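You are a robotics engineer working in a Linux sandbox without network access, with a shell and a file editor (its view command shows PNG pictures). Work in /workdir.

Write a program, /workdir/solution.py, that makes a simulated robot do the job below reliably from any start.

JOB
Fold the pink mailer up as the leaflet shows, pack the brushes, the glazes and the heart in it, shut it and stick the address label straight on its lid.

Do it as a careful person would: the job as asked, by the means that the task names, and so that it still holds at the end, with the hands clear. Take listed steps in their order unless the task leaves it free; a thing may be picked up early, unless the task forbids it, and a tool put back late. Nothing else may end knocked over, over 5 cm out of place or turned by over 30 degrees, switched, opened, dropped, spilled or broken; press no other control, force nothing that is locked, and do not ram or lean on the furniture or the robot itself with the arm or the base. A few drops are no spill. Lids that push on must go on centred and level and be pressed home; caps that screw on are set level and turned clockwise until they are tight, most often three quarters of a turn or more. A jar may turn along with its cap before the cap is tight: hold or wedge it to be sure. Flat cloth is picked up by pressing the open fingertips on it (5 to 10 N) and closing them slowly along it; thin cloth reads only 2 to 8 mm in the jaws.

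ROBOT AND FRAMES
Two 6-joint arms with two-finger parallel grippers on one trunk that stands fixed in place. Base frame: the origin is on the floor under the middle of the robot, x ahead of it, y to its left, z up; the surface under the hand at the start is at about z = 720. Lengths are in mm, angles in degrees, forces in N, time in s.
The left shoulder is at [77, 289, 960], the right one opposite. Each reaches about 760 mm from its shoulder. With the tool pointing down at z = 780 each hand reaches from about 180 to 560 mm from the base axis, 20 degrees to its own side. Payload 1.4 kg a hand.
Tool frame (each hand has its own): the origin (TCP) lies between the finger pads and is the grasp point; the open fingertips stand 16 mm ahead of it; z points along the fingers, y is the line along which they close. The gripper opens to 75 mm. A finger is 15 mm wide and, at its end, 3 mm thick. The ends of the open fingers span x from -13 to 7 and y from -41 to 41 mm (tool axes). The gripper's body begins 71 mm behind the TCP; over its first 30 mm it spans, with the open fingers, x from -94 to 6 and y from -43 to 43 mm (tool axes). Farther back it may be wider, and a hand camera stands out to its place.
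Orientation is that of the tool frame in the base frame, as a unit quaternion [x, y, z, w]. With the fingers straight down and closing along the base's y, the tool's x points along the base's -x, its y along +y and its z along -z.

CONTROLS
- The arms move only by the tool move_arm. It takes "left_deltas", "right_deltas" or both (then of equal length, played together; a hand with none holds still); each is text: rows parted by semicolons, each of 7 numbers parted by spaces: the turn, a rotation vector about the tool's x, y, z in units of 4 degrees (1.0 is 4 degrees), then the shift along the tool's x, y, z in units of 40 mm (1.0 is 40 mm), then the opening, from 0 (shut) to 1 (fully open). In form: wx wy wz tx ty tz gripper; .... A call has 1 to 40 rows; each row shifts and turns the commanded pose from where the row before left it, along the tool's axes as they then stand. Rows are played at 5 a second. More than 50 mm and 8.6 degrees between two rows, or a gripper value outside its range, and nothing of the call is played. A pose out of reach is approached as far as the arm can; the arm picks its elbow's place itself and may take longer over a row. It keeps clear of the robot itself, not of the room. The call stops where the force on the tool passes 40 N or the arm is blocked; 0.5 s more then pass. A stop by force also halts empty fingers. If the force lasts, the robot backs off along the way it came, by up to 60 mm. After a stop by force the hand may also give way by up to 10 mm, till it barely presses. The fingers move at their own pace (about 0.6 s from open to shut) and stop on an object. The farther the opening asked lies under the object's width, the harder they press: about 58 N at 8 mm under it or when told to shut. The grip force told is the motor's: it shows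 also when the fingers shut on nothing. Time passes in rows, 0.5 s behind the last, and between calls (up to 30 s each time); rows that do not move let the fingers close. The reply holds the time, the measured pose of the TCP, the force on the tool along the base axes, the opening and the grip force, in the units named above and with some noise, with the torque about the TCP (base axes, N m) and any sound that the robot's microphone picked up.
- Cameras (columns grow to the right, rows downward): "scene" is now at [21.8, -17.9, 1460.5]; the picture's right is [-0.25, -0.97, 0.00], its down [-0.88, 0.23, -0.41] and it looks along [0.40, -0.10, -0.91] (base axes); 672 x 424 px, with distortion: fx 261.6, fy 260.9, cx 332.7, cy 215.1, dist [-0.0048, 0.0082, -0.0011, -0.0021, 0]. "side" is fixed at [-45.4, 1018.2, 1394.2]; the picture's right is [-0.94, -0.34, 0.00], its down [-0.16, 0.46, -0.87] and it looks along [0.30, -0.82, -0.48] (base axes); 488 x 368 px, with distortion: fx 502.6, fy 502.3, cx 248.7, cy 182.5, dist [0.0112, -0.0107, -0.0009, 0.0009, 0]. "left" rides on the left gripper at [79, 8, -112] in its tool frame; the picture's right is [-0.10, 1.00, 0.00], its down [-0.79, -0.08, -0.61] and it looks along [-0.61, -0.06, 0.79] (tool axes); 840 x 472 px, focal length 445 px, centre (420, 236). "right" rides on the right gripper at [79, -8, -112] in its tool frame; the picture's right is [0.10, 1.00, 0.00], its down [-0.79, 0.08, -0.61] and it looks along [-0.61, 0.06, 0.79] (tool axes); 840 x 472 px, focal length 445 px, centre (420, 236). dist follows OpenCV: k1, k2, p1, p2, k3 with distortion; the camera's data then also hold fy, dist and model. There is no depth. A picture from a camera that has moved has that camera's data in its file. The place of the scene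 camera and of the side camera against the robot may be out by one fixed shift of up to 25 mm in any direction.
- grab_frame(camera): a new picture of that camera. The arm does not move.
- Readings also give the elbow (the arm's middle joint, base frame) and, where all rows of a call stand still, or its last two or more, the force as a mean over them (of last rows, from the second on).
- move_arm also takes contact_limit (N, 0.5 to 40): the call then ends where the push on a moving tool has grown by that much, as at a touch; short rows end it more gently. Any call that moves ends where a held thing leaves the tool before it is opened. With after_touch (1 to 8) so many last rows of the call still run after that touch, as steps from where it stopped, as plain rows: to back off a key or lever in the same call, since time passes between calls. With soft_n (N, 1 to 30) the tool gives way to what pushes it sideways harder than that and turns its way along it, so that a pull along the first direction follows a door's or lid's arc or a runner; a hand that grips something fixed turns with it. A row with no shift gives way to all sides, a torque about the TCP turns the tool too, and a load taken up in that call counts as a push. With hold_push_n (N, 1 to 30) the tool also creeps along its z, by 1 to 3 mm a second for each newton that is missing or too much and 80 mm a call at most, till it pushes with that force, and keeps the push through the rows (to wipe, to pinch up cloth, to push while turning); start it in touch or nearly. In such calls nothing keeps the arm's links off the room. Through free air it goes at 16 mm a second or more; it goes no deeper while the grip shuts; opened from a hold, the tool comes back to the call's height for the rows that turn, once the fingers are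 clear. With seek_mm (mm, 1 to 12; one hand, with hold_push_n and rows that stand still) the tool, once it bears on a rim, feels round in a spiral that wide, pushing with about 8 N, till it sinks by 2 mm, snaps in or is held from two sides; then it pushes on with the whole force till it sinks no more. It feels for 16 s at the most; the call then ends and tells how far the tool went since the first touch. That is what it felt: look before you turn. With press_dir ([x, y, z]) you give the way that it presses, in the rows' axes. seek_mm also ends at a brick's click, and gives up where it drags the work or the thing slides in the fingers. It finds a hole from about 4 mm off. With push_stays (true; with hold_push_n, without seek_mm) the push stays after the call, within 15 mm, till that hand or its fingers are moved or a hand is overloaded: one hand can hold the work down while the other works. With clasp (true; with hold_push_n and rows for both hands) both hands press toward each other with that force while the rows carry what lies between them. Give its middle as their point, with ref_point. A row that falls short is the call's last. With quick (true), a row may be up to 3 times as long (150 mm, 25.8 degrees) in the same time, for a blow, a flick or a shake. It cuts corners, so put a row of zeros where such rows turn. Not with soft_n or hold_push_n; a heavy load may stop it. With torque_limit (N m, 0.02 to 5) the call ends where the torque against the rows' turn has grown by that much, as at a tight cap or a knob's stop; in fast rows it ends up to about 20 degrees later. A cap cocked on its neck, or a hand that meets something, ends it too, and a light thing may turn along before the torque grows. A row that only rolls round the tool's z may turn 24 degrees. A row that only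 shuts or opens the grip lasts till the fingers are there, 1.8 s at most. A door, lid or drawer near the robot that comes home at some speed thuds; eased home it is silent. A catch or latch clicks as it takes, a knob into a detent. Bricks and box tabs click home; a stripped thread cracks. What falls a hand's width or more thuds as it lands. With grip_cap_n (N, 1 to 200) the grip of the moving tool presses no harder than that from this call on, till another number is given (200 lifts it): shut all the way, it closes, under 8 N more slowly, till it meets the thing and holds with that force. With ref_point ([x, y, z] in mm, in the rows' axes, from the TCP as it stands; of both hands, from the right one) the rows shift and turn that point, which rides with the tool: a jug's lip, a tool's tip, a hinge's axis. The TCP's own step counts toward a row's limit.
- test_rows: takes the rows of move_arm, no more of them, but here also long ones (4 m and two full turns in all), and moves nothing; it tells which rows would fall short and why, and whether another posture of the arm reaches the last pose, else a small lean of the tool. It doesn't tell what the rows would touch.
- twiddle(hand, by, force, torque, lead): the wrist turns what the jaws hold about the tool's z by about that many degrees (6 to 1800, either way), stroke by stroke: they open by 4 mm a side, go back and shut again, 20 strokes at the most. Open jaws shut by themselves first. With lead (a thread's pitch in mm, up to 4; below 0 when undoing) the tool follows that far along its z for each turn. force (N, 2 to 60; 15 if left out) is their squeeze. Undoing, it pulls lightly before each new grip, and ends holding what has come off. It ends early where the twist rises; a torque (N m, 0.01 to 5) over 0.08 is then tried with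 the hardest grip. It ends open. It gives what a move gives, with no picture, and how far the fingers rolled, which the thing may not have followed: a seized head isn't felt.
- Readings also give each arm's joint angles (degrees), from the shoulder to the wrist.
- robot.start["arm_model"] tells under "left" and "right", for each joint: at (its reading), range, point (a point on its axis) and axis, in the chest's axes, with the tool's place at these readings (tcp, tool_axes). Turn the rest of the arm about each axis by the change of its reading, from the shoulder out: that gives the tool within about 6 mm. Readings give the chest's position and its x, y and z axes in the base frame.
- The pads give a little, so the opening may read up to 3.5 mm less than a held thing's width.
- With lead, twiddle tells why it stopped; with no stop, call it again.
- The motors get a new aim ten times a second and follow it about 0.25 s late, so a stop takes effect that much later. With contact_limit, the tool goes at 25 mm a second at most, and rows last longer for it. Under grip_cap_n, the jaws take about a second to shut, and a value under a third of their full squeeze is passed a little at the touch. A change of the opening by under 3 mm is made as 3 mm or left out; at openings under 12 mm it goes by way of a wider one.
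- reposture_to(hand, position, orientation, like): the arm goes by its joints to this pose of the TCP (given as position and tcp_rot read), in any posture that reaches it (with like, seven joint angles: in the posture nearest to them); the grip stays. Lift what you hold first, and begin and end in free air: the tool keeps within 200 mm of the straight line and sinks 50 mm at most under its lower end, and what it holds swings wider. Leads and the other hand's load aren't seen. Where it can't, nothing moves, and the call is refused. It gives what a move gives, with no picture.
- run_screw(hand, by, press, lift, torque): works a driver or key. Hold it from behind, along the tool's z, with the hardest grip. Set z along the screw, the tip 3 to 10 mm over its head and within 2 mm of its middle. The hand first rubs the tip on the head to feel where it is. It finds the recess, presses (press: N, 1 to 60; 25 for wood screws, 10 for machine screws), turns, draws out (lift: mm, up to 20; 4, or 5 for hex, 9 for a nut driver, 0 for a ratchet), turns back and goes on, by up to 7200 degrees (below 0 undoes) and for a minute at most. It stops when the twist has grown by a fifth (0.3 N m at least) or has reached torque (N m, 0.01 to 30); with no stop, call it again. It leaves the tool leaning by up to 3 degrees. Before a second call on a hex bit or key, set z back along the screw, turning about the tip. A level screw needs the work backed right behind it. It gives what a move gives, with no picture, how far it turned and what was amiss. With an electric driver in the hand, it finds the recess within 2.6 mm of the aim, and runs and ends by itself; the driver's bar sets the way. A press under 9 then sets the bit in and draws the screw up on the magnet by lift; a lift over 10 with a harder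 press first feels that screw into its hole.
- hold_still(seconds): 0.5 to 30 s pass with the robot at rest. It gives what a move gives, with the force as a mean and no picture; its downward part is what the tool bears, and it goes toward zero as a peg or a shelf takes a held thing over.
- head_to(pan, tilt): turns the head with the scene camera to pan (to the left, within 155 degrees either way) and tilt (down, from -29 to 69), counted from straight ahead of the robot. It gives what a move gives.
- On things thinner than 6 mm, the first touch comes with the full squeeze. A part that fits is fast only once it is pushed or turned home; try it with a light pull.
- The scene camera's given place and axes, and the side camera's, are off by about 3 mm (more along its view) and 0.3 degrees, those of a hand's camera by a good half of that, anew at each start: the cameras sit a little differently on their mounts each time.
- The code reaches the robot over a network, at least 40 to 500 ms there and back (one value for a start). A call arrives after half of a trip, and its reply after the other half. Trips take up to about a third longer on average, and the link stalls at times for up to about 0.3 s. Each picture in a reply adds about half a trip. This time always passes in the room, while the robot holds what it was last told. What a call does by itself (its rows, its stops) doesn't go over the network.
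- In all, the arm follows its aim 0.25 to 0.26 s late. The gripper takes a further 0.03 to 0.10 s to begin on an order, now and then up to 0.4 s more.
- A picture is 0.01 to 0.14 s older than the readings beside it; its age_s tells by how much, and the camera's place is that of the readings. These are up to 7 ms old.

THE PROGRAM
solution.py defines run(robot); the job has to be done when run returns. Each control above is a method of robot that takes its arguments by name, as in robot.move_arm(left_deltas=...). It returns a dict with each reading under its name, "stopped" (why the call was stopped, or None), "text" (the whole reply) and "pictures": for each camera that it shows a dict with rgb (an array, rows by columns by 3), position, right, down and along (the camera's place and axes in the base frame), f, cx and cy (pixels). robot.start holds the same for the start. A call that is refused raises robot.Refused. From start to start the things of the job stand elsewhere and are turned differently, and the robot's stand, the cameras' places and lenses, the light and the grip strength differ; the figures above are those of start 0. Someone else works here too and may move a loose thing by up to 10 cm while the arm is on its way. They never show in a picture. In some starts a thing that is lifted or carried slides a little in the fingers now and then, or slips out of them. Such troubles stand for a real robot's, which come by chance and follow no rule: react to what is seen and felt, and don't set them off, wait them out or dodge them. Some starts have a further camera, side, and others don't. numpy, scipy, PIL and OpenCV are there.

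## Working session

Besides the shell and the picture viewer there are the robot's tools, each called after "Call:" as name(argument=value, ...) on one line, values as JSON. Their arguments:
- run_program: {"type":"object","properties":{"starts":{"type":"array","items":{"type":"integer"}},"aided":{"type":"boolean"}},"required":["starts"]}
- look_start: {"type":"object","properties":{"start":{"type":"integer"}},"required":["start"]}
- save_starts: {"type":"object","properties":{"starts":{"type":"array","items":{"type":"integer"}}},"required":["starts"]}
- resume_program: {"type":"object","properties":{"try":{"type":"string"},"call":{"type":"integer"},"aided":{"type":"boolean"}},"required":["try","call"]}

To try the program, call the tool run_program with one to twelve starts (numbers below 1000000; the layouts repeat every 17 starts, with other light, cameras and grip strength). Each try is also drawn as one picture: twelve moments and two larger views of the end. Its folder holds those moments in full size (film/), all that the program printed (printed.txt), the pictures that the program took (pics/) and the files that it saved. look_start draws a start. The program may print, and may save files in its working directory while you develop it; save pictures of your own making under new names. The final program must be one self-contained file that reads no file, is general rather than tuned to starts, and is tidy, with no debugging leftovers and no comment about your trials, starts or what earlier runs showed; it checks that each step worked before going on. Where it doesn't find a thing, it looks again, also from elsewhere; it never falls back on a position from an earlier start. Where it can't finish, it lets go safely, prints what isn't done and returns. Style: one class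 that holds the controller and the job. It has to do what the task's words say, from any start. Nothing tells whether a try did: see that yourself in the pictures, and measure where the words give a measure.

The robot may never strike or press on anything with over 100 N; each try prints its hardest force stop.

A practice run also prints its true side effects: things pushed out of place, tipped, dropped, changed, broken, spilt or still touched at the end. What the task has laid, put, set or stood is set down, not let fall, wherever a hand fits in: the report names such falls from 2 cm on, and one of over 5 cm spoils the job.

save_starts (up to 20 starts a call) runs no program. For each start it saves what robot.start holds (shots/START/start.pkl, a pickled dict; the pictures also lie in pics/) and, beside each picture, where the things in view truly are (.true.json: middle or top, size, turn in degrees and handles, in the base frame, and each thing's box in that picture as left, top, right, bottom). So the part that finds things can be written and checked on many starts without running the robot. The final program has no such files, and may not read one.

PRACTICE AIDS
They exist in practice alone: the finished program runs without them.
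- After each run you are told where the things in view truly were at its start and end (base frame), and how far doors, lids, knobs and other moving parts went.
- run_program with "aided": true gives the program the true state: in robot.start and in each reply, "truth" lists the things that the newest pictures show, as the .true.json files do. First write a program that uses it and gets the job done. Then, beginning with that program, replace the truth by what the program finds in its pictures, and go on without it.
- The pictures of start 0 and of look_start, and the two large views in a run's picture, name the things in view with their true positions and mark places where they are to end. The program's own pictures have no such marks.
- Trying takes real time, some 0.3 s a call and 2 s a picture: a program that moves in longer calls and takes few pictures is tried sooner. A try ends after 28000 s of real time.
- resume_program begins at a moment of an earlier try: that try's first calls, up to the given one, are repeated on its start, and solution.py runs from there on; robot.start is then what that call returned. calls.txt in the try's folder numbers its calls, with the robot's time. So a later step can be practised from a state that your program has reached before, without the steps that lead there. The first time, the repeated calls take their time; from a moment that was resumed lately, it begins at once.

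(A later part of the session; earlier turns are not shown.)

```bash
cd /workdir; cat dev/c5_fold.py
```

```text
    # ------------------------------------------------------------ folding

    def crease(self, name, folds=None):
        """The true frame of a crease, as it is fixed in the parent panel."""
        return self.box() @ panel_poses({**self.angles(), **(folds or {})})[PANELS[name][0]] @ crease_frame(name)

    @staticmethod
    def straddle(grip, inset, roll, opening):
        """The pose with one fingertip on the card, `inset` inside a crease, and the other one out over the panel."""
        R = ry(grip.lean) @ DOWN @ rz(180 * (grip.flip > 0))
        lowest = min(apply(pose(R=R), [(7, 0, TIP), (-4, 0, TIP)]), key=lambda p: p[2])
        foot = [grip.along, -inset, CARD / 2 + 2.5 * np.sin(np.radians(roll))]
        return grip.frame @ pose(foot, rx(roll)) @ pose(np.array([0, opening / 2, 0]) - lowest, R)

    def pry_grip(self, hand, name):
        """Where along a crease, and how tilted, a hand can pry a panel up."""
        corners = apply(inverse(crease_frame(name)), [(*p, 0) for p in PANELS[name][3]])
        width = corners[:, 1].max()
        edge = corners[corners[:, 1] > width - 0.5, 0]
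        ends = (edge.min() + 12, edge.max() - 12)
        if name == 'front':
            ends = (25, ends[1]) if hand == 'left' else (ends[0], -25)
        frame = self.crease(name)

        def grip(along, lean, flip, roll):
            return SimpleNamespace(hand=hand, name=name, frame=frame, width=width, along=along, lean=lean, flip=flip, roll=roll)

        def plan(*values):
            g = grip(*values)
            poses = [self.straddle(g, 5, roll, 75) for roll in (0, g.roll / 2, g.roll)]
            return [pose([0, 0, 65]) @ poses[0], *poses]

        def merit(along, *_):
            return (apply(frame, [along, width + 8, 0])[0] - self.edge) / 8

        own = [name] + [child for child in CREASES if PANELS[child][0] == name]
        ranges = [(ends[0], np.mean(ends), ends[1]), (-40, 0, 40), (-1, 0, 1),
                  {'front': (38, 44, 44), 'inner': (32, 38, 40), 'ear': (32, 44, 44)}[name.split()[-1]]]
        stages = [dict(opening=75, touch='all', ignore=own, force=force) for force in (0, 26, 0, 26)]
        return grip(*self.choose(hand, plan, ranges, stages, merit))

    def finger(self, grip, which):
        """Where the pinning (1) or the working (-1) fingertip is, in the frame of the crease."""
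        y = which * (1 if grip.flip > 0 else -1) * self.arms[grip.hand].opening / 2
        return apply(inverse(grip.frame) @ self.tool(grip.hand), [1.5, y, TIP])

    def rock(self, grip, inset, rolls, gap, load=1.0, lift=0.0, **options):
        """Rolls the hand about the pinning fingertip. `load` is how far toward that finger the push bears."""
        self.arms[grip.hand].bearing = np.array([1.5, (1 if grip.flip > 0 else -1) * gap / 2 * load, TIP])
        path = [pose([0, 0, lift]) @ self.straddle(grip, inset, roll, gap) for roll in np.linspace(*rolls, 5)[1:]]
        self.move(grip.hand, *path, **options)

    def land(self, grip, inset, roll, gap):
        """Sets the pinning fingertip down lightly."""
        T = self.straddle(grip, inset, roll, gap)
        self.move(grip.hand, pose([0, 0, 5]) @ T, opening=gap, step=8, grip_cap_n=200)
        self.settle(grip.hand, tries=2)
        self.move(grip.hand, T, step=3)
        self.rock(grip, inset, (roll, roll), gap, 0, push=[0, 0, -4])

    def tip_up(self, grip, roll):
        """Rolls the hand, so that the working finger takes the edge along by friction. Returns whether it did."""
        arm = self.arms[grip.hand]
        gap, inset = arm.opening, -self.finger(grip, 1)[1]
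        for further, pace in ((2, 0.35), (22, 2), (grip.roll, 4)):
            self.rock(grip, inset, (roll, further), gap, swing=pace)
            roll, held = further, arm.opening > 25 and (arm.squeeze > 2 or arm.opening > gap - 3)
            self.say('rolled', grip.hand)
            if not held:
                break
            self.bent(grip.name, roll)
        else:
            self.take(self.robot.hold_still(seconds=1.5))
        self.rock(grip, inset, (roll, roll), 75, opening=75, push=[0, 0, 0], firm=False)
        self.rock(grip, inset, (roll, 2), 75, lift=7)
        self.say('back', grip.hand)
        return held

    def pry(self, grip):
        """Lifts a panel that lies flat; the working finger feels its way to the edge first."""
        gap = grip.width + (3 if 'inner' in grip.name else 9)
        inset = gap - grip.width - 5
        self.land(grip, inset, -2.5, gap)
        self.rock(grip, inset + 9, (-2.5, -2.5), gap, 0, push=-2.5 * grip.frame[:3, 1] - [0, 0, 4])
        self.rock(grip, -self.finger(grip, 1)[1], (-2.5, -2.5), gap, 0.4, push=grip.frame[:3, :3] @ [0, -7, -25])
        self.move(grip.hand, opening=0, grip_cap_n=13)
        self.say('shut', grip.hand)
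        grip.frame = grip.frame @ pose([0, self.finger(grip, -1)[1] - grip.width, 0])
        return self.tip_up(grip, -2.5)

    def heave(self, grip):
        """Closes the jaws on a slanting panel. Returns True if it slides up; if it sticks, it is tipped up further."""
        arm = self.arms[grip.hand]
        self.land(grip, 8, 0, 75)
        self.rock(grip, 8, (0, 0), 75, push=[0, 0, -16])
        self.rock(grip, 8, (0, 0), 54, opening=44, ramp=True, step=2, grip_cap_n=10)
        self.move(grip.hand)
        self.say('heave', grip.hand)
        if arm.opening > 50:
            self.rock(grip, -self.finger(grip, 1)[1], (0, 0), arm.opening, opening=0, grip_cap_n=8)
            self.tip_up(grip, 0)
            return False
        self.rock(grip, 8, (0, 4), 10, opening=10, ramp=True, step=2, grip_cap_n=20)
        self.take(self.robot.hold_still(seconds=2))
        self.say('upright', grip.hand)
        self.rock(grip, 8, (4, 2), 75, opening=75, ramp=True, step=4, firm=False)
        self.rock(grip, 8, (2, 2), 75, lift=7, push=[0, 0, 0])
        return True

    def start_fold(self, grip, steep=False):
        """Breaks a crease with one hand, so that the panel stands off the table, a little or steeply."""
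        hand, arm, angle = grip.hand, self.arms[grip.hand], self.angles()[grip.name]
        self.approach(hand, [pose([0, 0, 65]) @ self.straddle(grip, 5, 0, 75)], 75)
        grip.frame = self.crease(grip.name)
        if angle < 9:
            angle = 16 if any(self.pry(grip) for _ in range(3)) else 4
        if steep and angle > 9:
            angle = 48 if any(self.heave(grip) for _ in range(4)) else 25
        arm.bearing = np.array([1.5, 0, TIP])
        self.move(hand, pose([0, 0, 60]) @ arm.goal, step=10, grip_cap_n=200)
        self.loosen(4, 1.5)
        self.expect({grip.name: angle}, 4)
        self.say('pried', hand)
        if angle < 9:
            raise Failed(f'the {grip.name} does not come off the table')

    def lift_inner_wall(self, hand):
        grip = self.pry_grip(hand, hand + ' inner')
        yield
        self.start_fold(grip)
        self.rest(hand)

    def raise_front(self, hand):
        grip = self.pry_grip(hand, 'front')
        yield
        self.start_fold(grip, steep=True)
        self.rest(hand)
        self.watch('front')

    def overfold_front(self, hand):
        """Takes the front wall deep between the jaws and bends it inward as far as it goes."""
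        frame = self.crease('front')

        def plan(along, lean, flip):
            T = self.standing(ry(lean) @ DOWN @ rz(180 * (flip > 0)), np.array([along, 0, 9]))
            aside = pose([0, 33, 0]) @ T
            return [frame @ pose([0, 0, 60]) @ aside, frame @ aside, *[frame @ pose(R=rx(a)) @ T for a in (0, 24, 49, 24, -10)]]

        stages = [dict(opening=75)] + [dict(opening=75, touch='card')]
        stages += [dict(opening=CARD, touch='card', folds={'front': 90 + a}, ignore=['front']) for a in (0, 24, 49, 24, -10)]
        path = plan(*self.choose(hand, plan, [(-65, -30 * SIDE[hand], 65), (-40, 0, 40), (-1, 0, 1)], stages))
        yield
        path = self.approach(hand, path, 75)
        self.move(hand, path[1], step=8)
        self.settle(hand, tries=2)
        self.move(hand, path[2], opening=8, ramp=True, step=3)
        self.move(hand, opening=0)
        self.say('pinched', hand)
        if not 0.6 < self.arms[hand].opening < 6:
            raise Failed('the fingers missed the front wall')
        self.arms[hand].bearing = np.array([1.5, 0, -55])
        self.move(hand, *path[3:5], push=[0, 0, -11], swing=3)
        for _ in range(3):
            self.take(self.robot.hold_still(seconds=30))
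        self.say('over', hand)
        self.move(hand, *path[5:], push=[0, 0, 0])
        self.arms[hand].bearing = np.array([1.5, 0, TIP])
        self.move(hand, opening=30, firm=False)
        self.move(hand, pose([0, 0, 70]) @ path[-1], step=10, firm=False)
        self.expect({'front': 77}, 4)
        self.rest(hand)
        self.watch('front')

    def floor_hold(self, hand, states, avoid, span, force=14, opening=60):
        """Plans how open fingers press the floor down, clear of the panels in these states and of the other hand."""
        def plan(x, y, heading, lean):
            T = self.standing(rz(heading) @ tilted(lean, 0, 0), apply(self.box(), [x, y, CARD]))
            return [pose([0, 0, 30]) @ T] + [T] * len(states)

        s = SIDE[hand]
        ranges = [np.sort(np.multiply(span, s)), (-35, 0, 35), (-150, 50 * s, 150), (-45, 10, 55)]
        stages = [dict(opening=opening, folds=states[0])] + [dict(opening=opening, touch='all', folds=s) for s in states]
        stages[1]['force'] = force
        path = plan(*self.choose(hand, plan, ranges, stages, avoid=avoid))
        return SimpleNamespace(hand=hand, pose=path[1], opening=opening, force=force)

    def wall_hold(self, hand, states, avoid):
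        """Plans how shut fingertips hold the tray down on top of a side wall, out of the lid's way."""
        s = SIDE[hand]

        def plan(along, lean):
            T = self.box() @ pose([s * 95, along, 65.5], ry(s * lean) @ rz(90) @ DOWN) @ pose([-1.5, s * 1.5, -TIP])
            return [pose([0, 0, 30]) @ T] + [T] * len(states)

        stages = [dict(opening=0, touch='card')] + [dict(opening=0, touch='card', folds=s, ignore=WALL[hand]) for s in states]
        path = plan(*self.choose(hand, plan, [(-35, -10, 20), (28, 42, 58)], stages, avoid=avoid))
        return SimpleNamespace(hand=hand, pose=path[1], opening=0, force=11)

    def hold(self, holder, height=30):
        T, = self.shifted([holder.pose])
        self.go(holder.hand, pose([0, 0, height]) @ T, holder.opening)
        if holder.opening == 0:
            self.move(holder.hand, pose([0, 0, 4]) @ T, step=8)
            self.settle(holder.hand)
        self.move(holder.hand, T, step=6)
        self.move(holder.hand, push=[0, 0, -holder.force])
        self.say('holds', holder.hand)

    @staticmethod
    def standing(R, point):
        """The pose in which the lowest corner of the fingertips is on a point."""
        return pose(point - min(apply(pose(R=R), [(7, 0, TIP), (-4, 0, TIP)]), key=lambda p: p[2]), R)

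    def let_go(self, hand):
        self.move(hand, push=[0, 0, 0])
        self.move(hand, pose([0, 0, 30]) @ self.arms[hand].goal, step=10)
        self.rest(hand)

    def contact(self, name, state, stretch, depth=16, upper=False):
        """Where a panel can be pushed: under a stretch of its edge, with the fingertips up to `depth` from it."""
        frame = self.box() @ panel_poses({**self.angles(), **state})[name]
        R = frame[:3, :3] @ crease_frame(name)[:3, :3]
        return SimpleNamespace(name=name, state=state, depth=depth, out=R[:, 1], way=R[:, 2] * (-1 if upper else 1),
                               ends=apply(frame, [(*p, CARD * upper) for p in stretch]))

    @staticmethod
    def touching(contact, share, R):
        """The pose in which the shut fingers, turned by R, touch a panel at a contact."""
        p = (SHUT_TIP - [1.5, 0, TIP]) @ R.T
        out, high = p @ contact.out, p @ contact.way
        edge = [1 - share, share] @ contact.ends
        lag = 14 if contact.way[2] < 0.5 else np.clip(edge[2] - TABLE - 6, 3, 14)
        depth = out[high > lag].min(initial=contact.depth)
        tip = edge - depth * contact.out - high[out <= depth + 1e-6].max(initial=0) * contact.way
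        return pose(tip - R @ [1.5, 0, TIP] - np.clip(10 - depth, 0, 5) * contact.out, R)

    @staticmethod
    def steepness(contact, R):
        """The angle at which the side of the shut fingers, turned by R, runs under the edge of a panel."""
        p = (SHUT_TIP - [1.5, 0, TIP]) @ R.T
        return np.degrees(np.arctan2((p @ contact.out)[p @ contact.way > 14].min(initial=99), 14))

    def push_path(self, hand, contacts, liked, lean):
        """The shut fingers push through these contacts and then give way again.

        `liked` are their first and last tilts. They must `lean` under a low panel, or its edge would lock on them.
        """
        angles = [contact.state[contact.name] for contact in contacts]
        parts = np.interp(angles, (55, angles[-1]), (0, 1))

        def turns(twist, more, *tilts):
            return [tilted(*[1 - part, part] @ np.reshape(tilts, (2, 2)), twist + part * more) for part in parts]

        def plan(share, *values):
            poses = [self.touching(contact, share, R) for contact, R in zip(contacts, turns(*values))]
            near = pose(7 * contacts[0].out - contacts[0].way) @ poses[0]
            off = pose(-30 * contacts[-1].way) @ poses[-1]
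            return [near @ pose([0, 0, -35]), near, *poses, off, off @ pose([0, 0, -35])]

        def merit(_, *values):
            return min([1 + (self.steepness(contact, R) - min(angle + lean, 50 + lean)) / 18
                        for contact, R, angle in zip(contacts, turns(*values), angles) if angle < 100], default=1)

        ranges = [(0, 0.5, 1), (-200, 30 * SIDE[hand], 200), (-90, 0, 90)]
        ranges += [(-65, v, 65) for x, y in liked for v in self.box()[:2, :2] @ [x, y]]
        stages = [dict(opening=0, touch='card', folds=c.state, ignore=[c.name]) for c in (*contacts[:1] * 2, *contacts, *contacts[-1:] * 2)]
        return plan(*self.choose(hand, plan, ranges, stages, merit))

    def fold_back_ear(self, hand):
        """Pries a back ear up, and pushes it far over while the other hand holds the floor down."""
        s, name = SIDE[hand], hand + ' back ear'
        begun, stretch = self.angles()[name], [(s * 150, 76), (s * 150, 94)]
        grip = self.pry_grip(hand, name) if begun < 9 else None
        states = [{name: angle} for angle in (max(begun, 18), *[a for a in (35, 60, 90, 120, 145, 168) if a > begun + 8])]
        path = self.push_path(hand, [self.contact(name, state, stretch) for state in states], [(-35 * s, 0), (0, 0)], 12)
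        holder = self.floor_hold(OTHER[hand], states[::2], self.occupied(hand, path, 0), (-20, 50, 70), 20)
        yield
        if grip:
            self.start_fold(grip)
        path = self.approach(hand, path, 0)
        self.hold(holder)
        self.move(hand, path[1], step=6)
< truncated lines 284-312 >
...  stages = [dict(opening=PINCH)] * 2 + [
            dict(opening=CARD, touch='card', folds=state, ignore=[name, *ignore]) for state in states]
        return plan(*self.choose(hand, plan, [*self.pads(hand, name), (-1, 0, 1), (-40, 0, 40), (-20, 0, 20)], stages))

    @staticmethod
    def pads(hand, name):
        """The ranges of place and direction, in the flat blank, in which the fingers can take a panel."""
        s = SIDE.get(name.split()[0], SIDE[hand])
        across, along, heading = {
            'back ear': ((133, 136, 139), (88, 96, 103), np.multiply((-30, 15, 70), s) + 90 + 90 * s),
            'front ear': ((130, 136, 140), (-108, -104, -100), (40, 90, 140)),
            'front': ((25, 45, 55), (-114, -110, -106), (50, 90, 130)),
            'flap': ((-20, 35, 58), (276, 282, 286), (-125, -90, -55))}[name.split(maxsplit=1)[-1]]
        return np.sort(np.multiply(across, s)), along, np.sort(heading)

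    def pinch(self, hand, name, path):
        """Takes a panel between the fingers, from the first pose of a path on."""
        self.move(hand, path[1], step=8)
        self.move(hand, path[2], opening=10, ramp=True, step=4, swing=6)
        self.settle(hand, tries=1)
        self.move(hand, opening=0)
        self.say('pinched', hand)
        if not 0.6 < self.arms[hand].opening < 6:
            raise Failed(f'the fingers missed the {name}')

    def unpinch(self, hand):
        self.move(hand, opening=24, push=[0, 0, 0], firm=False)
        self.move(hand, self.arms[hand].goal @ pose([0, 0, -45]), step=10, firm=False)

    def swing(self, hand, name, states, rests):
        """Bends a front ear or the flap far round by its faces, and back to about where it will rest."""
        path = self.pinch_path(hand, name, states, ['front'] * ('ear' in name))
        avoid = self.occupied(hand, path, PINCH)
        if name == 'flap':
            holder = self.wall_hold(OTHER[hand], states[::3], avoid)
        else:
            holder = self.floor_hold(OTHER[hand], states[::2], avoid, (0, 90, 160))
        yield
        path = self.approach(hand, path, PINCH)
        self.hold(holder)
        self.unfinished.add(name)
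        self.pinch(hand, name, path)
        for state, T in zip(states[1:], path[3:]):
            self.move(hand, T, step=8, swing=6, firm=name in self.unfinished)
            self.bent(name, state[name])
            self.say('swing %d' % state[name], hand)
            if state[name] == max(other[name] for other in states):
                self.take(self.robot.hold_still(seconds=4 if name == 'flap' else 25))
                self.unfinished.discard(name)
        self.unpinch(hand)
        self.expect(rests, 5)
        self.rest(hand)
        self.let_go(holder.hand)
        self.watch(name)

    def fold_front_ear(self, hand):
        name, front = hand + ' front ear', self.angles()['front']
        angles = [a for a in (35, 70, 100, 130) if a > self.angles()[name] - 25]
        return self.swing(hand, name, [{name: a, 'front': max(front, 86)} for a in (*angles, 162, 125, 94)], {name: 94})

    def handles(self):
        """The hands, and the standing panels, by which the mailer can be dragged."""
        folds = self.angles()
        if self.carrier:
            return [(self.carrier, None)]
        if max(folds['left outer'], folds['right outer']) > 80:
            return [(hand, 'front') for hand in HANDS if folds['lid'] < 30]
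        return [(hand, side + ' back ear') for hand, side in (('right', 'right'), ('left', 'left'), ('right', 'left'), ('left', 'right'))
                if folds[side + ' back ear'] > 70]

    def drag(self, way, hand, name):
        """Slides the mailer along a way by a standing panel or, without one, by what the hand holds already."""
        arm, boxes = self.arms[hand], [self.box(place) for place in way]
        if name:
            path = self.pinch_path(hand, name, [{'box': box} for box in boxes])
        else:
            path = [box @ inverse(boxes[0]) @ arm.goal for box in boxes[:1] * 2 + boxes]
            self.choose(hand, lambda _: path[3:], [(0, 0, 0)], [dict(opening=CARD, ignore=PANELS)] * 3)
        yield
        push = arm.push
        if name:
            path = self.approach(hand, path, PINCH)
            self.pinch(hand, name, path)
        self.move(hand, push=[0, 0, 0])
        self.move(hand, *path[3:], step=10, swing=3)
        self.settle(hand)
        self.x[BOX] += way[-1] - way[0]
        self.say('dragged', hand)
        if name:
            self.unpinch(hand)
            self.rest(hand)
        else:
            self.move(hand, push=push)
        self.loosen(4, 2)
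        self.watch()

    def raise_back(self, hand, peak=88, rest=None):
        """Raises the back wall by one of its ears, lets it back to where it would rest, and keeps hold of that ear.

        At the most the wall goes a little short of upright, so that a side wall can pass in front of the lid's wing.
        """
        name, begun = hand + ' back ear', self.angles()['back']
        angles = [*np.linspace(begun, peak, 5), *[rest] * bool(rest)]
        path = self.pinch_path(hand, name, [{'back': angle, name: 92} for angle in angles])
        holder = self.floor_hold(OTHER[hand], [{}, {'back': 45}, {'back': 90}],
                                 self.occupied(hand, path + [self.arms[hand].goal], PINCH), (110, 150, 165), 10)
        yield self.occupied(hand, path[-1:], CARD)
        pinned, self.carrier = self.carrier, None
        if pinned:
            self.hold(holder)
            self.unpinch(hand)
            self.expect({'back': 26, name: 93}, 4)
        elif begun > 15:
            self.hold(holder, 75)       # the lid's weight may have tipped the floor up
            self.loosen(10, 4)
            self.refit(self.shot('scene'), ['back'])
        path = self.approach(hand, path, PINCH)
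        if not pinned and begun <= 15:
            self.hold(holder)
        self.pinch(hand, name, path)
        self.bent('back', 45)
        self.move(hand, *path[3:7], push=[0, 0, -2], step=6)
        self.say('raised', hand)
        if rest:
            self.move(hand, path[5], path[7], step=6)
        self.expect({'back': rest or peak - 4, name: 92}, 3)
        self.carrier, self.arms[hand].retreat = hand, [] if rest else path[5:2:-1]
        self.let_go(holder.hand)
        self.watch('back')

    def astride(self, hand, along, height, lean, flip=-1):
        """The pose with one finger on each side of a rolled side wall, leaning toward the front."""
        s = SIDE[hand]
        R = ry(s * lean) @ DOWN @ rz(180 * (s * flip < 0))
        return self.crease(hand + ' outer') @ pose([-s * along, -3.5, height], R) @ pose([-1.5, 0, -TIP])

    def roll_plan(self, hand, avoid):
        """One finger curls a side wall over its ears; the other one then backs the outer wall.

        A wall that is curled already is stood up by the backing finger. Returns poses, openings and pushes.
        """
        outer, top, inner = WALL[hand][:3]
        frame, s, begun = self.crease(outer), SIDE[hand], [self.angles()[name] for name in (outer, top, inner)]
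        curl, curled = np.maximum(CURL[:, :3], begun), sum(begun) > 115
        if curled:
            curl[:5, 0] = np.linspace(begun[0] - 4, 85, 5)
        states = [{outer: a, top: b, inner: c, 'back': 86} for a, b, c in curl]
        contacts = [self.contact(inner, state, [(229.3 * s, 50 * s), (229.3 * s, -50 * s)]) for state in states]
        spots = [apply(inverse(frame), c.ends.mean(0) - (61 - reach) * c.out) for c, reach in zip(contacts, CURL[:, 3])]
        pushes = [c.way * across - c.out * along for c, (across, along) in zip(contacts, CURL[:, 5:])]
        pushes[0] = frame[:3, :3] @ [0, -1.5, -1.5]
        if curled:
            pushes[:5] = [-frame[:3, 1]] * 5

        def layout(first_along, lean, last_lean, roll, most):
            for k, (_, y, z) in enumerate(spots):
                wall = CARD / 2 + 38 / np.tan(np.radians(max(curl[k][0], 1)))
                tilt = min(most, np.degrees(np.arctan2(max(z - 42, 0), wall - y)))
                gap = min(75, (wall - y) / np.cos(np.radians(tilt)))
                if k < 5:
                    tilt = tilt if curled else np.interp(k, (0, 3), (roll, most))
                    gap = 72 if curled else gap if k == 4 else CURL[k, 4]
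                R = rx(-tilt) @ ry(s * np.interp(k, (0, 5), (lean, last_lean))) @ DOWN @ rz(180 * (s > 0))
                along, across = -s * np.interp(k, (0, 4), (first_along, 26)), rx(-tilt)[:, 1] * gap
                tip = pose([along, y, z], R) @ pose([-1.5, 0, -TIP])
                if curled and k < 5:
                    tip = pose(rx(curl[k][0]) @ [along, 40, -CARD / 2] - across, R) @ pose([-1.5, 0, -TIP])
                elif k < 3:
                    tip = inverse(frame) @ self.touching(contacts[k], 0.5 + along / 100, frame[:3, :3] @ R)
                yield frame @ pose(across / 2) @ tip, gap

        def plan(*values):
            poses = [T for T, _ in layout(*values)]
            if not curled:
                poses[0] = pose([0, 0, TABLE - apply(poses[0], SHUT_TIP)[:, 2].min()]) @ poses[0]
            near = pose(frame[:3, :3] @ ([0, 8, 0] if curled else [0, 17, 3])) @ poses[0]
            return [near @ pose([0, 0, -35]), near, *poses, self.astride(hand, 28, 10, 47)]

        gaps = np.where(curled & (np.arange(9) < 5), 72, CURL[:, 4])
        stages = [dict(opening=gaps[k], touch='card' if k else 'all', folds=states[k], ignore=WALL[hand]) for k in (0, 0, *range(9))]
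        stages.append(dict(opening=13, touch='card', folds=states[-1], ignore=[*WALL[hand], 'front']))
        ranges = [(-10, 20, 30), (-30, 10, 45), (15, 38, 48), (15, 45, 52), (50, 58, 62)]
        values = self.choose(hand, plan, ranges, stages, avoid=avoid)
        return plan(*values), [gap for _, gap in layout(*values)], pushes, states

    def roll(self, hand):
        """Rolls a side wall over its ears till its tabs click, while the other hand holds the back wall up or the floor down."""
        other, first = OTHER[hand], len(self.unrolled()) == 2
        raising = self.raise_back(other) if first else iter([None])
        planned, gaps, pushes, states = self.roll_plan(hand, next(raising))
        holder = None if first else self.floor_hold(other, states[::6], self.occupied(hand, planned, 50), (20, 50, 70), 16, 30)
        yield
        next(raising, None)
        path, self.clicks = self.approach(hand, planned, gaps[0]), 0
        if holder:
            self.hold(holder)
        self.move(hand, path[1], step=6)
        self.settle(hand, tries=2)
        self.move(hand, pose([0, 0, -3]) @ path[1], push=pushes[0] * [0, 0, 1])
        for k, (gap, push) in enumerate(zip(gaps, pushes)):
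            self.move(hand, path[2 + k], opening=gap * (k < 8), ramp=True, push=push, step=7, firm=False)
            self.say('roll %d' % k, hand)
            if k < 5 and np.linalg.norm(self.miss(hand)) > 20:
                break
            if k == 3:
                self.expect({name: states[k][name] for name in WALL[hand][:3]}, 10)
                if self.refit(self.shot('scene'), []):
                    path = self.shifted(planned)
                self.say('refit')
            if first and k == 6:
                crease = self.crease('back')
                self.move(other, crease @ pose(R=rx(8)) @ inverse(crease) @ self.arms[other].goal, step=3)
                self.say('upright', other)
        self.take(self.robot.hold_still(seconds=0.5))
        self.say('squeezed', hand)
        if 4 < self.arms[hand].opening < 22:
            self.seat(hand)
        if not self.clicks:
            self.expect({hand + ' outer': 45, hand + ' top': 40, hand + ' inner': 65}, 10)
            raise Failed(f'the tabs of the {hand} wall do not click')
        self.seated.add(hand)
        self.expect({name: 90 for name in WALL[hand]}, 1.5)
        self.expect({'front': 87, 'back': 87}, 1.5)
        self.arms[other].retreat = []
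        self.withdraw(hand)
        if holder:
            self.let_go(other)
        self.recover()

    def withdraw(self, hand):
        """Takes a hand off whatever it holds or presses, and away. What it carries is set down first."""
        arm = self.arms[hand]
        if arm.retreat:
            self.move(hand, *arm.retreat, push=[0, 0, 0], step=6, firm=False)
            self.expect({'back': 40}, 5)
        if len(arm.cargo) and arm.opening > 15:
            depth = apply(arm.goal, [0, 0, TIP])[2] - TABLE
            self.move(hand, pose([0, 0, -depth]) @ arm.goal, step=5, firm=False, contact_limit=8)
        self.move(hand, opening=min(75, arm.opening + 22), push=[0, 0, 0], firm=False, grip_cap_n=200)
        arm.bearing, arm.cargo, arm.retreat = np.array([1.5, 0, TIP]), np.zeros((0, 4)), []
        self.carrier = None if self.carrier == hand else self.carrier
        ways = [pose([0, 0, up]) @ arm.goal @ pose([0, 0, -back])
                for back, up in ((0, 0), (55, 0), (45, 30), (20, 55), (0, 70), (90, 0), (70, 50), (30, 90), (0, 120))]
        q, margin = self.true_joints(hand, np.array(ways))
        room = np.minimum(self.clearance(hand, q, arm.grip * 75), margin / 3)
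        self.move(hand, ways[np.minimum(room, 1.5).argmax()], step=10, firm=False)
        self.rest(hand)

    def seat(self, hand):
        """Slides down over a rolled wall and presses its ridge with the body of the hand, till the tabs click.

        The tops of the ears lock under the ridge by friction, so the hand works them down by swaying from side to side.
        """
        arm, after = self.arms[hand], 5
        if arm.opening > 12.5:      # the tabs may have met the floor too early
            self.move(hand, pose([0, 0, 6]) @ arm.goal, push=[0, 0, 5], step=3, firm=False)
            self.say('tugged', hand)
        self.move(hand, opening=15, push=[0, 0, 0], firm=False)
        self.move(hand, self.astride(hand, 26, 22, 45), push=[0, 0, -6], step=4, swing=2, firm=False)
        self.say('mid', hand)
        self.move(hand, self.astride(hand, 28, 10, 47), step=3, firm=False)
        self.say('deep', hand)
        arm.bearing = np.array([6, 0, -55.0])
        self.move(hand, push=[0, 0, -14], firm=False)
        self.say('pressed', hand)
        for stroke in range(40):
            if stroke % 8 == 0 and self.clicks < 2:
                down = arm.push[2] - np.clip(22 + stroke / 5 - arm.force[2], -5, 7)
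                self.move(hand, opening=13, push=[0, 0, down], firm=False)
                self.move(hand, opening=0, grip_cap_n=200, firm=False)
                self.say('knead', hand)
            sway = self.box()[:3, 0] * 10 * (-1) ** stroke
            self.move(hand, push=sway + [0, 0, min(arm.push[2], -10)], grip_cap_n=10, firm=False)
            self.say('sway', hand)
            after -= self.clicks > 1
            if after == 0:
                break
        self.move(hand, opening=13, push=arm.push * [0, 0, 1], grip_cap_n=200, firm=False)
        self.say('seated', hand)
```

Call:
resume_program(try="079_start45", call=363, aided=true)

```text
start 45: the program ran to its end; ended at 1069 s after 68 calls; force stops 1, the hardest at 40 N; side effects: none; picture: runs/080_start45/film.png
truly, at the start (base frame, mm): pink mailer middle [311.0, 16.0, 721.0], turned -79.0 degrees; brushes middle [416.0, 433.0, 738.0], turned 9.0 degrees; pink mailer inside top [315.0, 17.0, 723.0], turned -79.0 degrees; glazes middle [431.0, 360.0, 739.0], turned 14.0 degrees; heart middle [465.0, 289.0, 738.0], turned 5.0 degrees; address label middle [333.0, -399.0, 795.0], turned -104.0 degrees; pink mailer front wall middle [222.0, -1.0, 721.0], turned to 0.0 degrees (shut 90.0, open 0.0); goods board middle [431.0, 360.0, 725.0], turned 11.0 degrees; pink mailer right front ear middle [245.0, -120.0, 721.0], turned to -0.0 degrees (shut 90.0, open 0.0); pink mailer right outer wall middle [335.0, -112.0, 721.0], turned to -0.0 degrees (shut 90.0, open 0.0); pink mailer right wall top middle [341.0, -146.0, 721.0], turned to -0.0 degrees (shut 90.0, open 0.0); pink mailer left inner wall middle [274.0, 212.0, 721.0], turned to 0.0 degrees (shut 90.0, open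 0.0); pink mailer back wall middle [400.0, 32.0, 721.0], turned to -0.0 degrees (shut 90.0, open 0.0); pink mailer right back ear middle [421.0, -87.0, 721.0], turned to 0.0 degrees (shut 90.0, open 0.0); pink mailer right inner wall middle [347.0, -180.0, 721.0], turned to 0.0 degrees (shut 90.0, open 0.0); pink mailer left front ear middle [201.0, 119.0, 721.0], turned to -0.0 degrees (shut 90.0, open 0.0)
truly, at the end (base frame, mm): pink mailer middle [423.0, -5.0, 721.0], turned -72.0 degrees; brushes middle [416.0, 433.0, 738.0], turned 9.0 degrees; pink mailer inside top [426.0, -4.0, 723.0], turned -72.0 degrees; glazes middle [431.0, 360.0, 739.0], turned 14.0 degrees; heart middle [465.0, 289.0, 738.0], turned 5.0 degrees; address label middle [333.0, -399.0, 795.0], turned -104.0 degrees; label feeder middle [377.0, -410.0, 757.0], turned -104.0 degrees; goods board middle [431.0, 360.0, 725.0], turned 11.0 degrees; pink mailer left lid wing middle [448.0, 119.0, 843.0], turned to -1.4 degrees (shut 90.0, open 0.0); pink mailer left wall top middle [393.0, 86.0, 784.0], turned to 91.0 degrees (shut 90.0, open 0.0)
truly, parts that move: pink mailer front wall turns from 90 (shut) to 0 (open) degrees: 0 at the start, 0 to 137.6 on the way, 89.3 at the end; pink mailer right front ear turns from 90 (shut) to 0 (open) degrees: -0 at the start, -4.2 to 161.7 on the way, 89.5 at the end; pink mailer right outer wall turns from 90 (shut) to 0 (open) degrees: -0 at the start, -0.5 to 92 on the way, 89.6 at the end; pink mailer right wall top turns from 90 (shut) to 0 (open) degrees: -0 at the start, -4.4 to 90.6 on the way, 90.4 at the end; pink mailer left inner wall turns from 90 (shut) to 0 (open) degrees: 0 at the start, 0 to 105.5 on the way, 88.3 at the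 end; pink mailer back wall turns from 90 (shut) to 0 (open) degrees: -0 at the start, -0.1 to 90.9 on the way, 89.3 at the end; pink mailer right back ear turns from 90 (shut) to 0 (open) degrees: 0 at the start, 0 to 172 on the way, 89.5 at the end; pink mailer right inner wall turns from 90 (shut) to 0 (open) degrees: 0 at the start, 0 to 109.8 on the way, 88.9 at the end
done None
```

```bash
cd /workdir; cat dev/eres.py; cat dev/c0_head.py | cut -c1-170
```

```text
CK='/workdir/runs/079_start45/ck_wall1.pkl'
def experiment(j):
    j.troubles=0; MOST[0]=1
    j.perform(j.roll, j.unrolled(), 'second wall')
    j.snap('scene'); j.say('DONE'); print('done',j.label_off)
"""Fold a roll-end mailer, pack it, shut it and label it, with two soft arms and their cameras."""
import re
from contextlib import suppress
from itertools import chain, islice
from types import SimpleNamespace

import cv2
import numpy as np
from scipy.ndimage import map_coordinates
from scipy.spatial.distance import cdist
from scipy.spatial.transform import Rotation

HANDS = ('left', 'right')
OTHER = {'left': 'right', 'right': 'left'}
SIDE = {'left': -1, 'right': 1}     # sign of the mailer's X on each hand's side
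TABLE = 720.0                       # height of the table top
CARD = 2.5                          # thickness of the card
TIP = 16.0                          # the fingertips stand this far ahead of the TCP
PINCH = 56.0                        # the opening with which the fingers come down over a standing panel
APART = 30.0                        # the arms are kept this far apart, unless the robot asks for more
DOWN = np.diag([-1.0, 1.0, -1.0])   # tool pointing down, camera toward the robot
STIFFNESS = np.array([80, 80, 80, 10, 10, 10.0])            # of the joints, N m a radian
FRICTION = np.array([0.2, 0.6, 0.48, 0.25, 0.2, 0.22])      # degrees by which the joints trail
# A finger from its tip backward: z, the x of its sloping back, its thickness. Its front is at x = 7.
FINGER = ((16, -4, 2), (8, -11, 3.5), (0, -18, 5), (-9, -27, 7), (-19, -38, 11), (-30, -50, 15),
          (-38, -72, 18), (-46, -95, 21), (-58, -95, 22))


class Failed(Exception):
    """A step of the job could not be done."""


# ---------------------------------------------------------------- geometry

def unit(v):
    v = np.asarray(v, float)
    return v / np.linalg.norm(v)


def turn(vector):
    """Rotation matrix of a rotation vector in degrees."""
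    return cv2.Rodrigues(np.radians(np.asarray(vector, float)))[0]


def rx(a):
    return turn([a, 0, 0])


def ry(a):
    return turn([0, a, 0])


def rz(a):
    return turn([0, 0, a])


def rotvec(R):
    return np.degrees(Rotation.from_matrix(R).as_rotvec())


def pose(p=(0, 0, 0), R=np.eye(3)):
    T = np.eye(4)
    T[:3, :3], T[:3, 3] = R, p
    return T


def inverse(T):
    return pose(-T[:3, :3].T @ T[:3, 3], T[:3, :3].T)


def about(point, R):
    """The motion that turns by R about a point."""
    return pose(point - R @ point, R)


def apply(T, points):
    return np.asarray(points, float) @ T[:3, :3].T + T[:3, 3]


def nudge(v):
    return pose(v[:3], turn(v[3:6]))


def difference(A, B):
    """Shift and turn that lead from pose B to pose A, along the outer axes."""
    return np.r_[A[:3, 3] - B[:3, 3], rotvec(A[:3, :3] @ B[:3, :3].T)]


def blend(A, B, share):
    d = difference(B, A) * share
    return pose(A[:3, 3] + d[:3], turn(d[3:]) @ A[:3, :3])


def between(A, B, step, swing):
    """Poses after A up to B, at most `step` mm and `swing` degrees apart."""
    d = difference(B, A)
    n = int(max(1, np.ceil(np.linalg.norm(d[:3]) / step), np.ceil(np.linalg.norm(d[3:]) / swing)))
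    return [blend(A, B, i / n) for i in range(1, n + 1)]


def wrap(angle, period=360.0):
    return (angle + period / 2) % period - period / 2


def project(cam, T, points):
    """Pixels and depths of points, seen by a camera at pose T."""
    c = (points - T[:3, 3]) @ T[:3, :3]
    depth = np.maximum(c[..., 2], 1.0)
    x, y = c[..., 0] / depth, c[..., 1] / depth
    if cam.dist is not None:
        k1, k2, p1, p2, k3 = cam.dist
        r2 = np.minimum(x * x + y * y, 4.0)
        k = 1 + r2 * (k1 + r2 * (k2 + r2 * k3))
        x, y = (x * k + 2 * p1 * x * y + p2 * (r2 + 2 * x * x),
                y * k + 2 * p2 * x * y + p1 * (r2 + 2 * y * y))
    return np.stack([cam.fx * x + cam.cx, cam.fy * y + cam.cy], -1), c[..., 2]


def sample(image, uv, outside=np.nan):
    return map_coordinates(image, [uv[..., 1], uv[..., 0]], order=1, cval=outside)


def prism(T, outline, low, high):
    """A convex, anticlockwise outline drawn out along the z of a frame."""
    corners = np.array(outline, float)
    edges = np.roll(corners, -1, 0) - corners
    normals = edges[:, ::-1] * [1, -1] / np.linalg.norm(edges, axis=1)[:, None]
    return SimpleNamespace(T=T, normals=normals, limits=(normals * corners).sum(1), low=low, high=high)


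def oblong(length, width, y=0.0):
    return np.array([(1, -1), (1, 1), (-1, 1), (-1, -1)]) * [length / 2, width / 2] + [0, y]


def disc(radius, x=0.0):
    t = np.linspace(0, 2 * np.pi, 24, endpoint=False)
    return np.c_[x + radius * np.cos(t), radius * np.sin(t)]


def block(T, length, width, low, high):
    return prism(T, oblong(length, width), low, high)


def distance(solid, points):
    p = (points - solid.T[:3, 3]) @ solid.T[:3, :3]
    across = (p[..., :2] @ solid.normals.T - solid.limits).max(-1)
    up = np.maximum(solid.low - p[..., 2], p[..., 2] - solid.high)
    return np.where((across > 0) & (up > 0), np.hypot(across, up), np.maximum(across, up))


PLATE = block(pose([-42, 0, 0]), 400, 960, 802, 903)        # the slab that the arms stand on


def tilted(forward, leftward, twist):
    """The tool pointing down, twisted about the vertical, its fingers then swung forward and to the left."""
    return turn([leftward, -forward, 0]) @ rz(twist) @ DOWN


def hand_shape(opening):
    """Balls (x, y, z, radius) that cover the hand, in the tool's frame."""
    balls = [(x, s * (opening / 2 + y), z, 0)
             for z, back, thick in FINGER for x in np.linspace(back, 7, 2 + int(-back / 24))
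             for s in (-1, 1) for y in (0, thick)]
    balls += [(x, y, -62, 6) for x in (-89, -45, 0) for y in (-44, 44)]
    balls += [(x, y, -84, 15) for x in (-79, -44, -9) for y in (-28, 0, 28)]
    balls += [(-44, 0, -118, 34), (-44, 0, -142, 34), (10, 0, -122, 16), (45, 0, -125, 18), (76, 0, -122, 26)]
    return np.array(balls, float)


SHUT_TIP = np.array([(x, s * np.interp(-z, -np.array(FINGER)[:, 0], np.array(FINGER)[:, 2]), z)
                     for z in np.arange(TIP, -46, -2) for s in (-1, 1)
                     for x in (7, np.interp(-z, -np.array(FINGER)[:, 0], np.array(FINGER)[:, 1]))])


# ---------------------------------------------------------------- the mailer
# Its frame: origin on the table under the middle of the floor, X to the right, Y toward the lid.

def make_panels():
    """Each panel: parent, a point on its crease, the crease's direction, outline in the flat blank."""
    def whole(half):
        return half + [(-x, y) for x, y in half[::-1]]

    panels = {
        'floor': (None, (0, 0), (1, 0), whole([(98.2, -59), (98.2, 59)])),
        'front': ('floor', (0, -59), (-1, 0),
                  whole([(4, -111.5), (9, -115.5), (11, -121.9), (95, -121.9), (95, -59)])),
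        'back': ('floor', (0, 59), (1, 0), whole([(95, 59), (95, 122)])),
        'lid': ('back', (0, 122), (1, 0), whole([(87.7, 122), (87.7, 236.5)])),
        'flap': ('lid', (0, 236.5), (1, 0),
                 whole([(82.7, 236.5), (82.7, 273), (80, 283), (72, 291.3), (61, 294.2)])),
    }
    ear = [(95, 62), (146, 62), (150, 66), (150, 104), (124, 118.3), (95, 120)]
    for hand, s in SIDE.items():
        for name, parent, x, outline in (
                ('front ear', 'front', 95, [(x, -y) for x, y in ear[::-1]]),
                ('back ear', 'back', 95, ear),
                ('outer', 'floor', 98.2, [(98.2, -60.5), (161.2, -60.5), (161.2, 60.5), (98.2, 60.5)]),
                ('top', hand + ' outer', 161.2,
                 [(161.2, -56.7), (168.2, -56.4), (168.2, 56.4), (161.2, 56.7)]),
                ('inner', hand + ' top', 168.2,
                 [(168.2, -56.4), (229.3, -53.5), (229.3, 53.5), (168.2, 56.4)]),
                ('wing', 'lid', 87.7, [(87.7, 124), (97, 126.3), (105, 130), (115, 138), (128.3, 152.7),
                                       (141.1, 174.5), (141.1, 212), (87.7, 230.5)])):
            panels[f'{hand} {name}'] = (parent, (s * x, 0), (0, -s), [(s * u, v) for u, v in outline][::s])
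    return panels


def rim_points(outline, spacing=4.0):
    """Points along an anticlockwise outline, with their outward normals."""
    points, normals = [], []
    corners = np.array(outline, float)
    for a, b in zip(corners, np.roll(corners, -1, 0)):
        length = np.linalg.norm(b - a)
        d = (b - a) / length
        for t in np.linspace(2, length - 2, int(length / spacing)):
            points.append([*(a + d * t), CARD / 2])
            normals.append([d[1], -d[0], 0])
    return np.array(points), np.array(normals)


PANELS = make_panels()
CREASES = [name for name in PANELS if name != 'floor']
WALL = {hand: [f'{hand} {part}' for part in ('outer', 'top', 'inner', 'front ear', 'back ear')] for hand in HANDS}
HULLS = {name: prism(None, cv2.convexHull(np.float32(panel[3]))[:, 0], 0, CARD) for name, panel in PANELS.items()}
SPANS = {'back': (0, 93), 'outer': (0, 90), 'inner': (0, 125), 'lid': (-58, 91)}     # the angles that creases may have
SHUT = {'lid': 90, 'flap': 89}
RIMS = {name: rim_points(panel[3]) for name, panel in PANELS.items()}


def crease_frame(name):
    """A frame on a panel's crease in the flat blank: x along the crease, y across the panel."""
    _, point, axis, _ = PANELS[name]
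    return pose([*point, CARD / 2], rz(np.degrees(np.arctan2(axis[1], axis[0]))))


def spring(name, angle):
    """The torque in N mm with which a crease resists being bent this far for the first time."""
    length = np.ptp(apply(inverse(crease_frame(name)), [(*p, 0) for p in PANELS[name][3]])[:, 0])
    return 0.017 * length * (8.4 + 0.4 * angle)


def panel_poses(angles):
    """For each panel the motion that takes it from the flat blank to its place at these crease angles."""
    poses = {'floor': np.eye(4)}
    for name in CREASES:
        parent, point, axis, _ = PANELS[name]
        R = turn(np.array([*axis, 0]) * angles.get(name, 0.0))
        poses[name] = poses[parent] @ about(np.array([*point, CARD / 2]), R)
    return poses


# The stages of rolling a side wall: the angles of its three creases, how far from its crease a finger bears on the
# inner wall, about how far the jaws are open, and the push across that wall and along it.
CURL = np.array([(0, 0, 0, 45, 0, 0.5, 2), (20, 8, 22, 45, 0, 1, 1), (42, 16, 26, 45, 40, 1, 0),
                 (65, 16, 32, 44, 70, 0.5, 0), (84, 18, 38, 42, 66, 0.3, 0), (84, 28, 62, 36, 52, 2, 0),
                 (86, 32, 90, 32, 38, 3, 0), (89, 35, 114, 30, 25, 2.5, 0), (90, 55, 123, 28, 10, 1, 0)])

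# Where the mailer is best placed for a step: its x, y and turn (for the left hand; mirrored for the right one), and how
# much each may differ. Then spots beside it (X toward the working hand, Y) with the least x that keeps that hand off the
# robot and the most distance from its shoulder.
WISHES = {
    'back ear': ((400, -40, -90), (60, 110, 25), [(150, 90, 300, 500)]),
    'front': ((395, -40, -78), (50, 110, 25), [(40, -122, 262, 470)]),
    'overfold': ((385, -40, -66), (60, 110, 14), [(40, -60, 280, 500)]),
    'front ear': ((400, -40, -104), (60, 110, 18), [(150, -60, 290, 500)]),
    'side': ((400, -40, -90), (60, 110, 25), [(230, 0, 290, 470), (330, 0, 250, 999)]),
    'back': ((400, -40, -90), (50, 110, 25), [(95, 100, 440, 468)]),
    'first wall': ((400, -40, -90), (50, 110, 15), [(-95, 100, 452, 468), (95, -120, 256, 999), (330, 10, 250, 999)]),
    'second wall': ((410, -40, -90), (50, 110, 15), [(95, -120, 256, 999), (330, 10, 250, 999)]),
    'lid': ((412, -30, -90), (25, 70, 8), [(30, -130, 275, 999)]),
}

# The goods: their measures (the jaws close across the width), where along their length they are gripped, and in the
# tray their turn, the row in which they are set down, the row to which they are then nudged and the line to stay behind.
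GOODS = {
    'brushes': SimpleNamespace(length=130, width=28, height=16, handle=0, yaw=0, row=10, end=43.5, line=26),
    'glazes': SimpleNamespace(length=112, width=26, height=18, handle=0, yaw=0, row=1, end=16.5, line=1),
    'heart': SimpleNamespace(length=49, width=54, height=17, handle=-10, yaw=90, row=-24, end=-24, line=-55),
}
OVERVIEW = (270, 310, 380)          # from how far a hand's camera sees the whole tray
LABEL = pose([22, 2, 65.5])         # the label's place on the lid
NIP = np.array([0, -27.0, 0])       # where the fingertips pinch the label
VIEW = pose([30, 0, -70])           # from a grip back to where the hand's camera sees the whole thing between the fingers


# ---------------------------------------------------------------- how things look from above

WHITE, WOOD, DARK, GREEN = (205, 203, 190), (140, 103, 62), (48, 50, 52), (115, 128, 125)
PINK, SHADED_PINK = (185, 120, 125), (128, 80, 84)


def make_looks():
    """Each thing: the area that is compared, then its patches as outline, colour and the height of their sides."""
    t = np.linspace(0, 2 * np.pi, 60, endpoint=False)
    heart = 1.69 * np.c_[5 * np.cos(2 * t) - 13 * np.cos(t) + 2 * np.cos(3 * t) + np.cos(4 * t) - 2.54, 16 * np.sin(t) ** 3]
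    pots = list(zip((-43, -14.3, 14.3, 43), ((165, 50, 42), (212, 175, 35), (62, 130, 65), (48, 88, 155))))
    label = [(oblong(50, 76), WHITE, 0), (oblong(37, 13, -22), (120, 120, 112), 0)]
    label += [(oblong(length, 4.5, y) + [length / 2 - 21, 0], (140, 138, 130), 0)
              for length, y in ((30, 29), (31, 16), (40, 7), (41, -2))]
    return {
        'brushes': [oblong(148, 46), (oblong(130, 28), (55, 92, 145), 16), (oblong(113, 9), (115, 135, 165), 0)],
        'glazes': [oblong(128, 42), *[(disc(13, x), WHITE, 18) for x, _ in pots], *[(disc(8.8, x), c, 0) for x, c in pots]],
        'heart': [disc(38, -2), (heart, WHITE, 17)],
        'board': [np.r_[oblong(210, 280)[[0, 1, 2, 3, 0]], oblong(140, 205)[[0, 1, 2, 3, 0]]], (oblong(170, 240), WOOD, 10)],
        'label': [oblong(62, 88), *label],
        'feeder': [oblong(160, 190, 30), (oblong(120, 110, 49), DARK, 75), *label],
        'leaflet': [oblong(480, 44, -8), (oblong(420, 60, 30), WHITE, 0)],
    }


LOOKS = make_looks()
BOARD, FEEDER = 10.0, 75.0      # heights of the goods' board and of the label's feeder


# ---------------------------------------------------------------- what is estimated
# One Gaussian estimate holds the mailer's place and creases and the errors of the cameras and arms.

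BOX = slice(0, 3)
FOLDS = slice(3, 3 + len(CREASES))
ERRORS = {'scene': slice(FOLDS.stop, FOLDS.stop + 6),
          'left': slice(FOLDS.stop + 6, FOLDS.stop + 26),
          'right': slice(FOLDS.stop + 26, FOLDS.stop + 46)}
STATES = ERRORS['right'].stop
SCENE_SPREAD = [12, 12, 15, 0.3, 0.3, 0.3]
# An arm's errors: six joint offsets, shift and tilt of its base, the camera's mount, sag of the wrist.
ARM_SPREAD = [0.7, 0.8, 0.6, 3, 2.5, 3, 9, 4, 2, 0.5, 0.6, 1.5, 1.5, 2.5, 0.2, 0.2, 0.2, 0.02, 0.2, 0.4]
SHOT_SPREAD = [0.4, 0.4, 0.4, 0.08, 0.08, 0.08]     # what differs from one picture to the next
```

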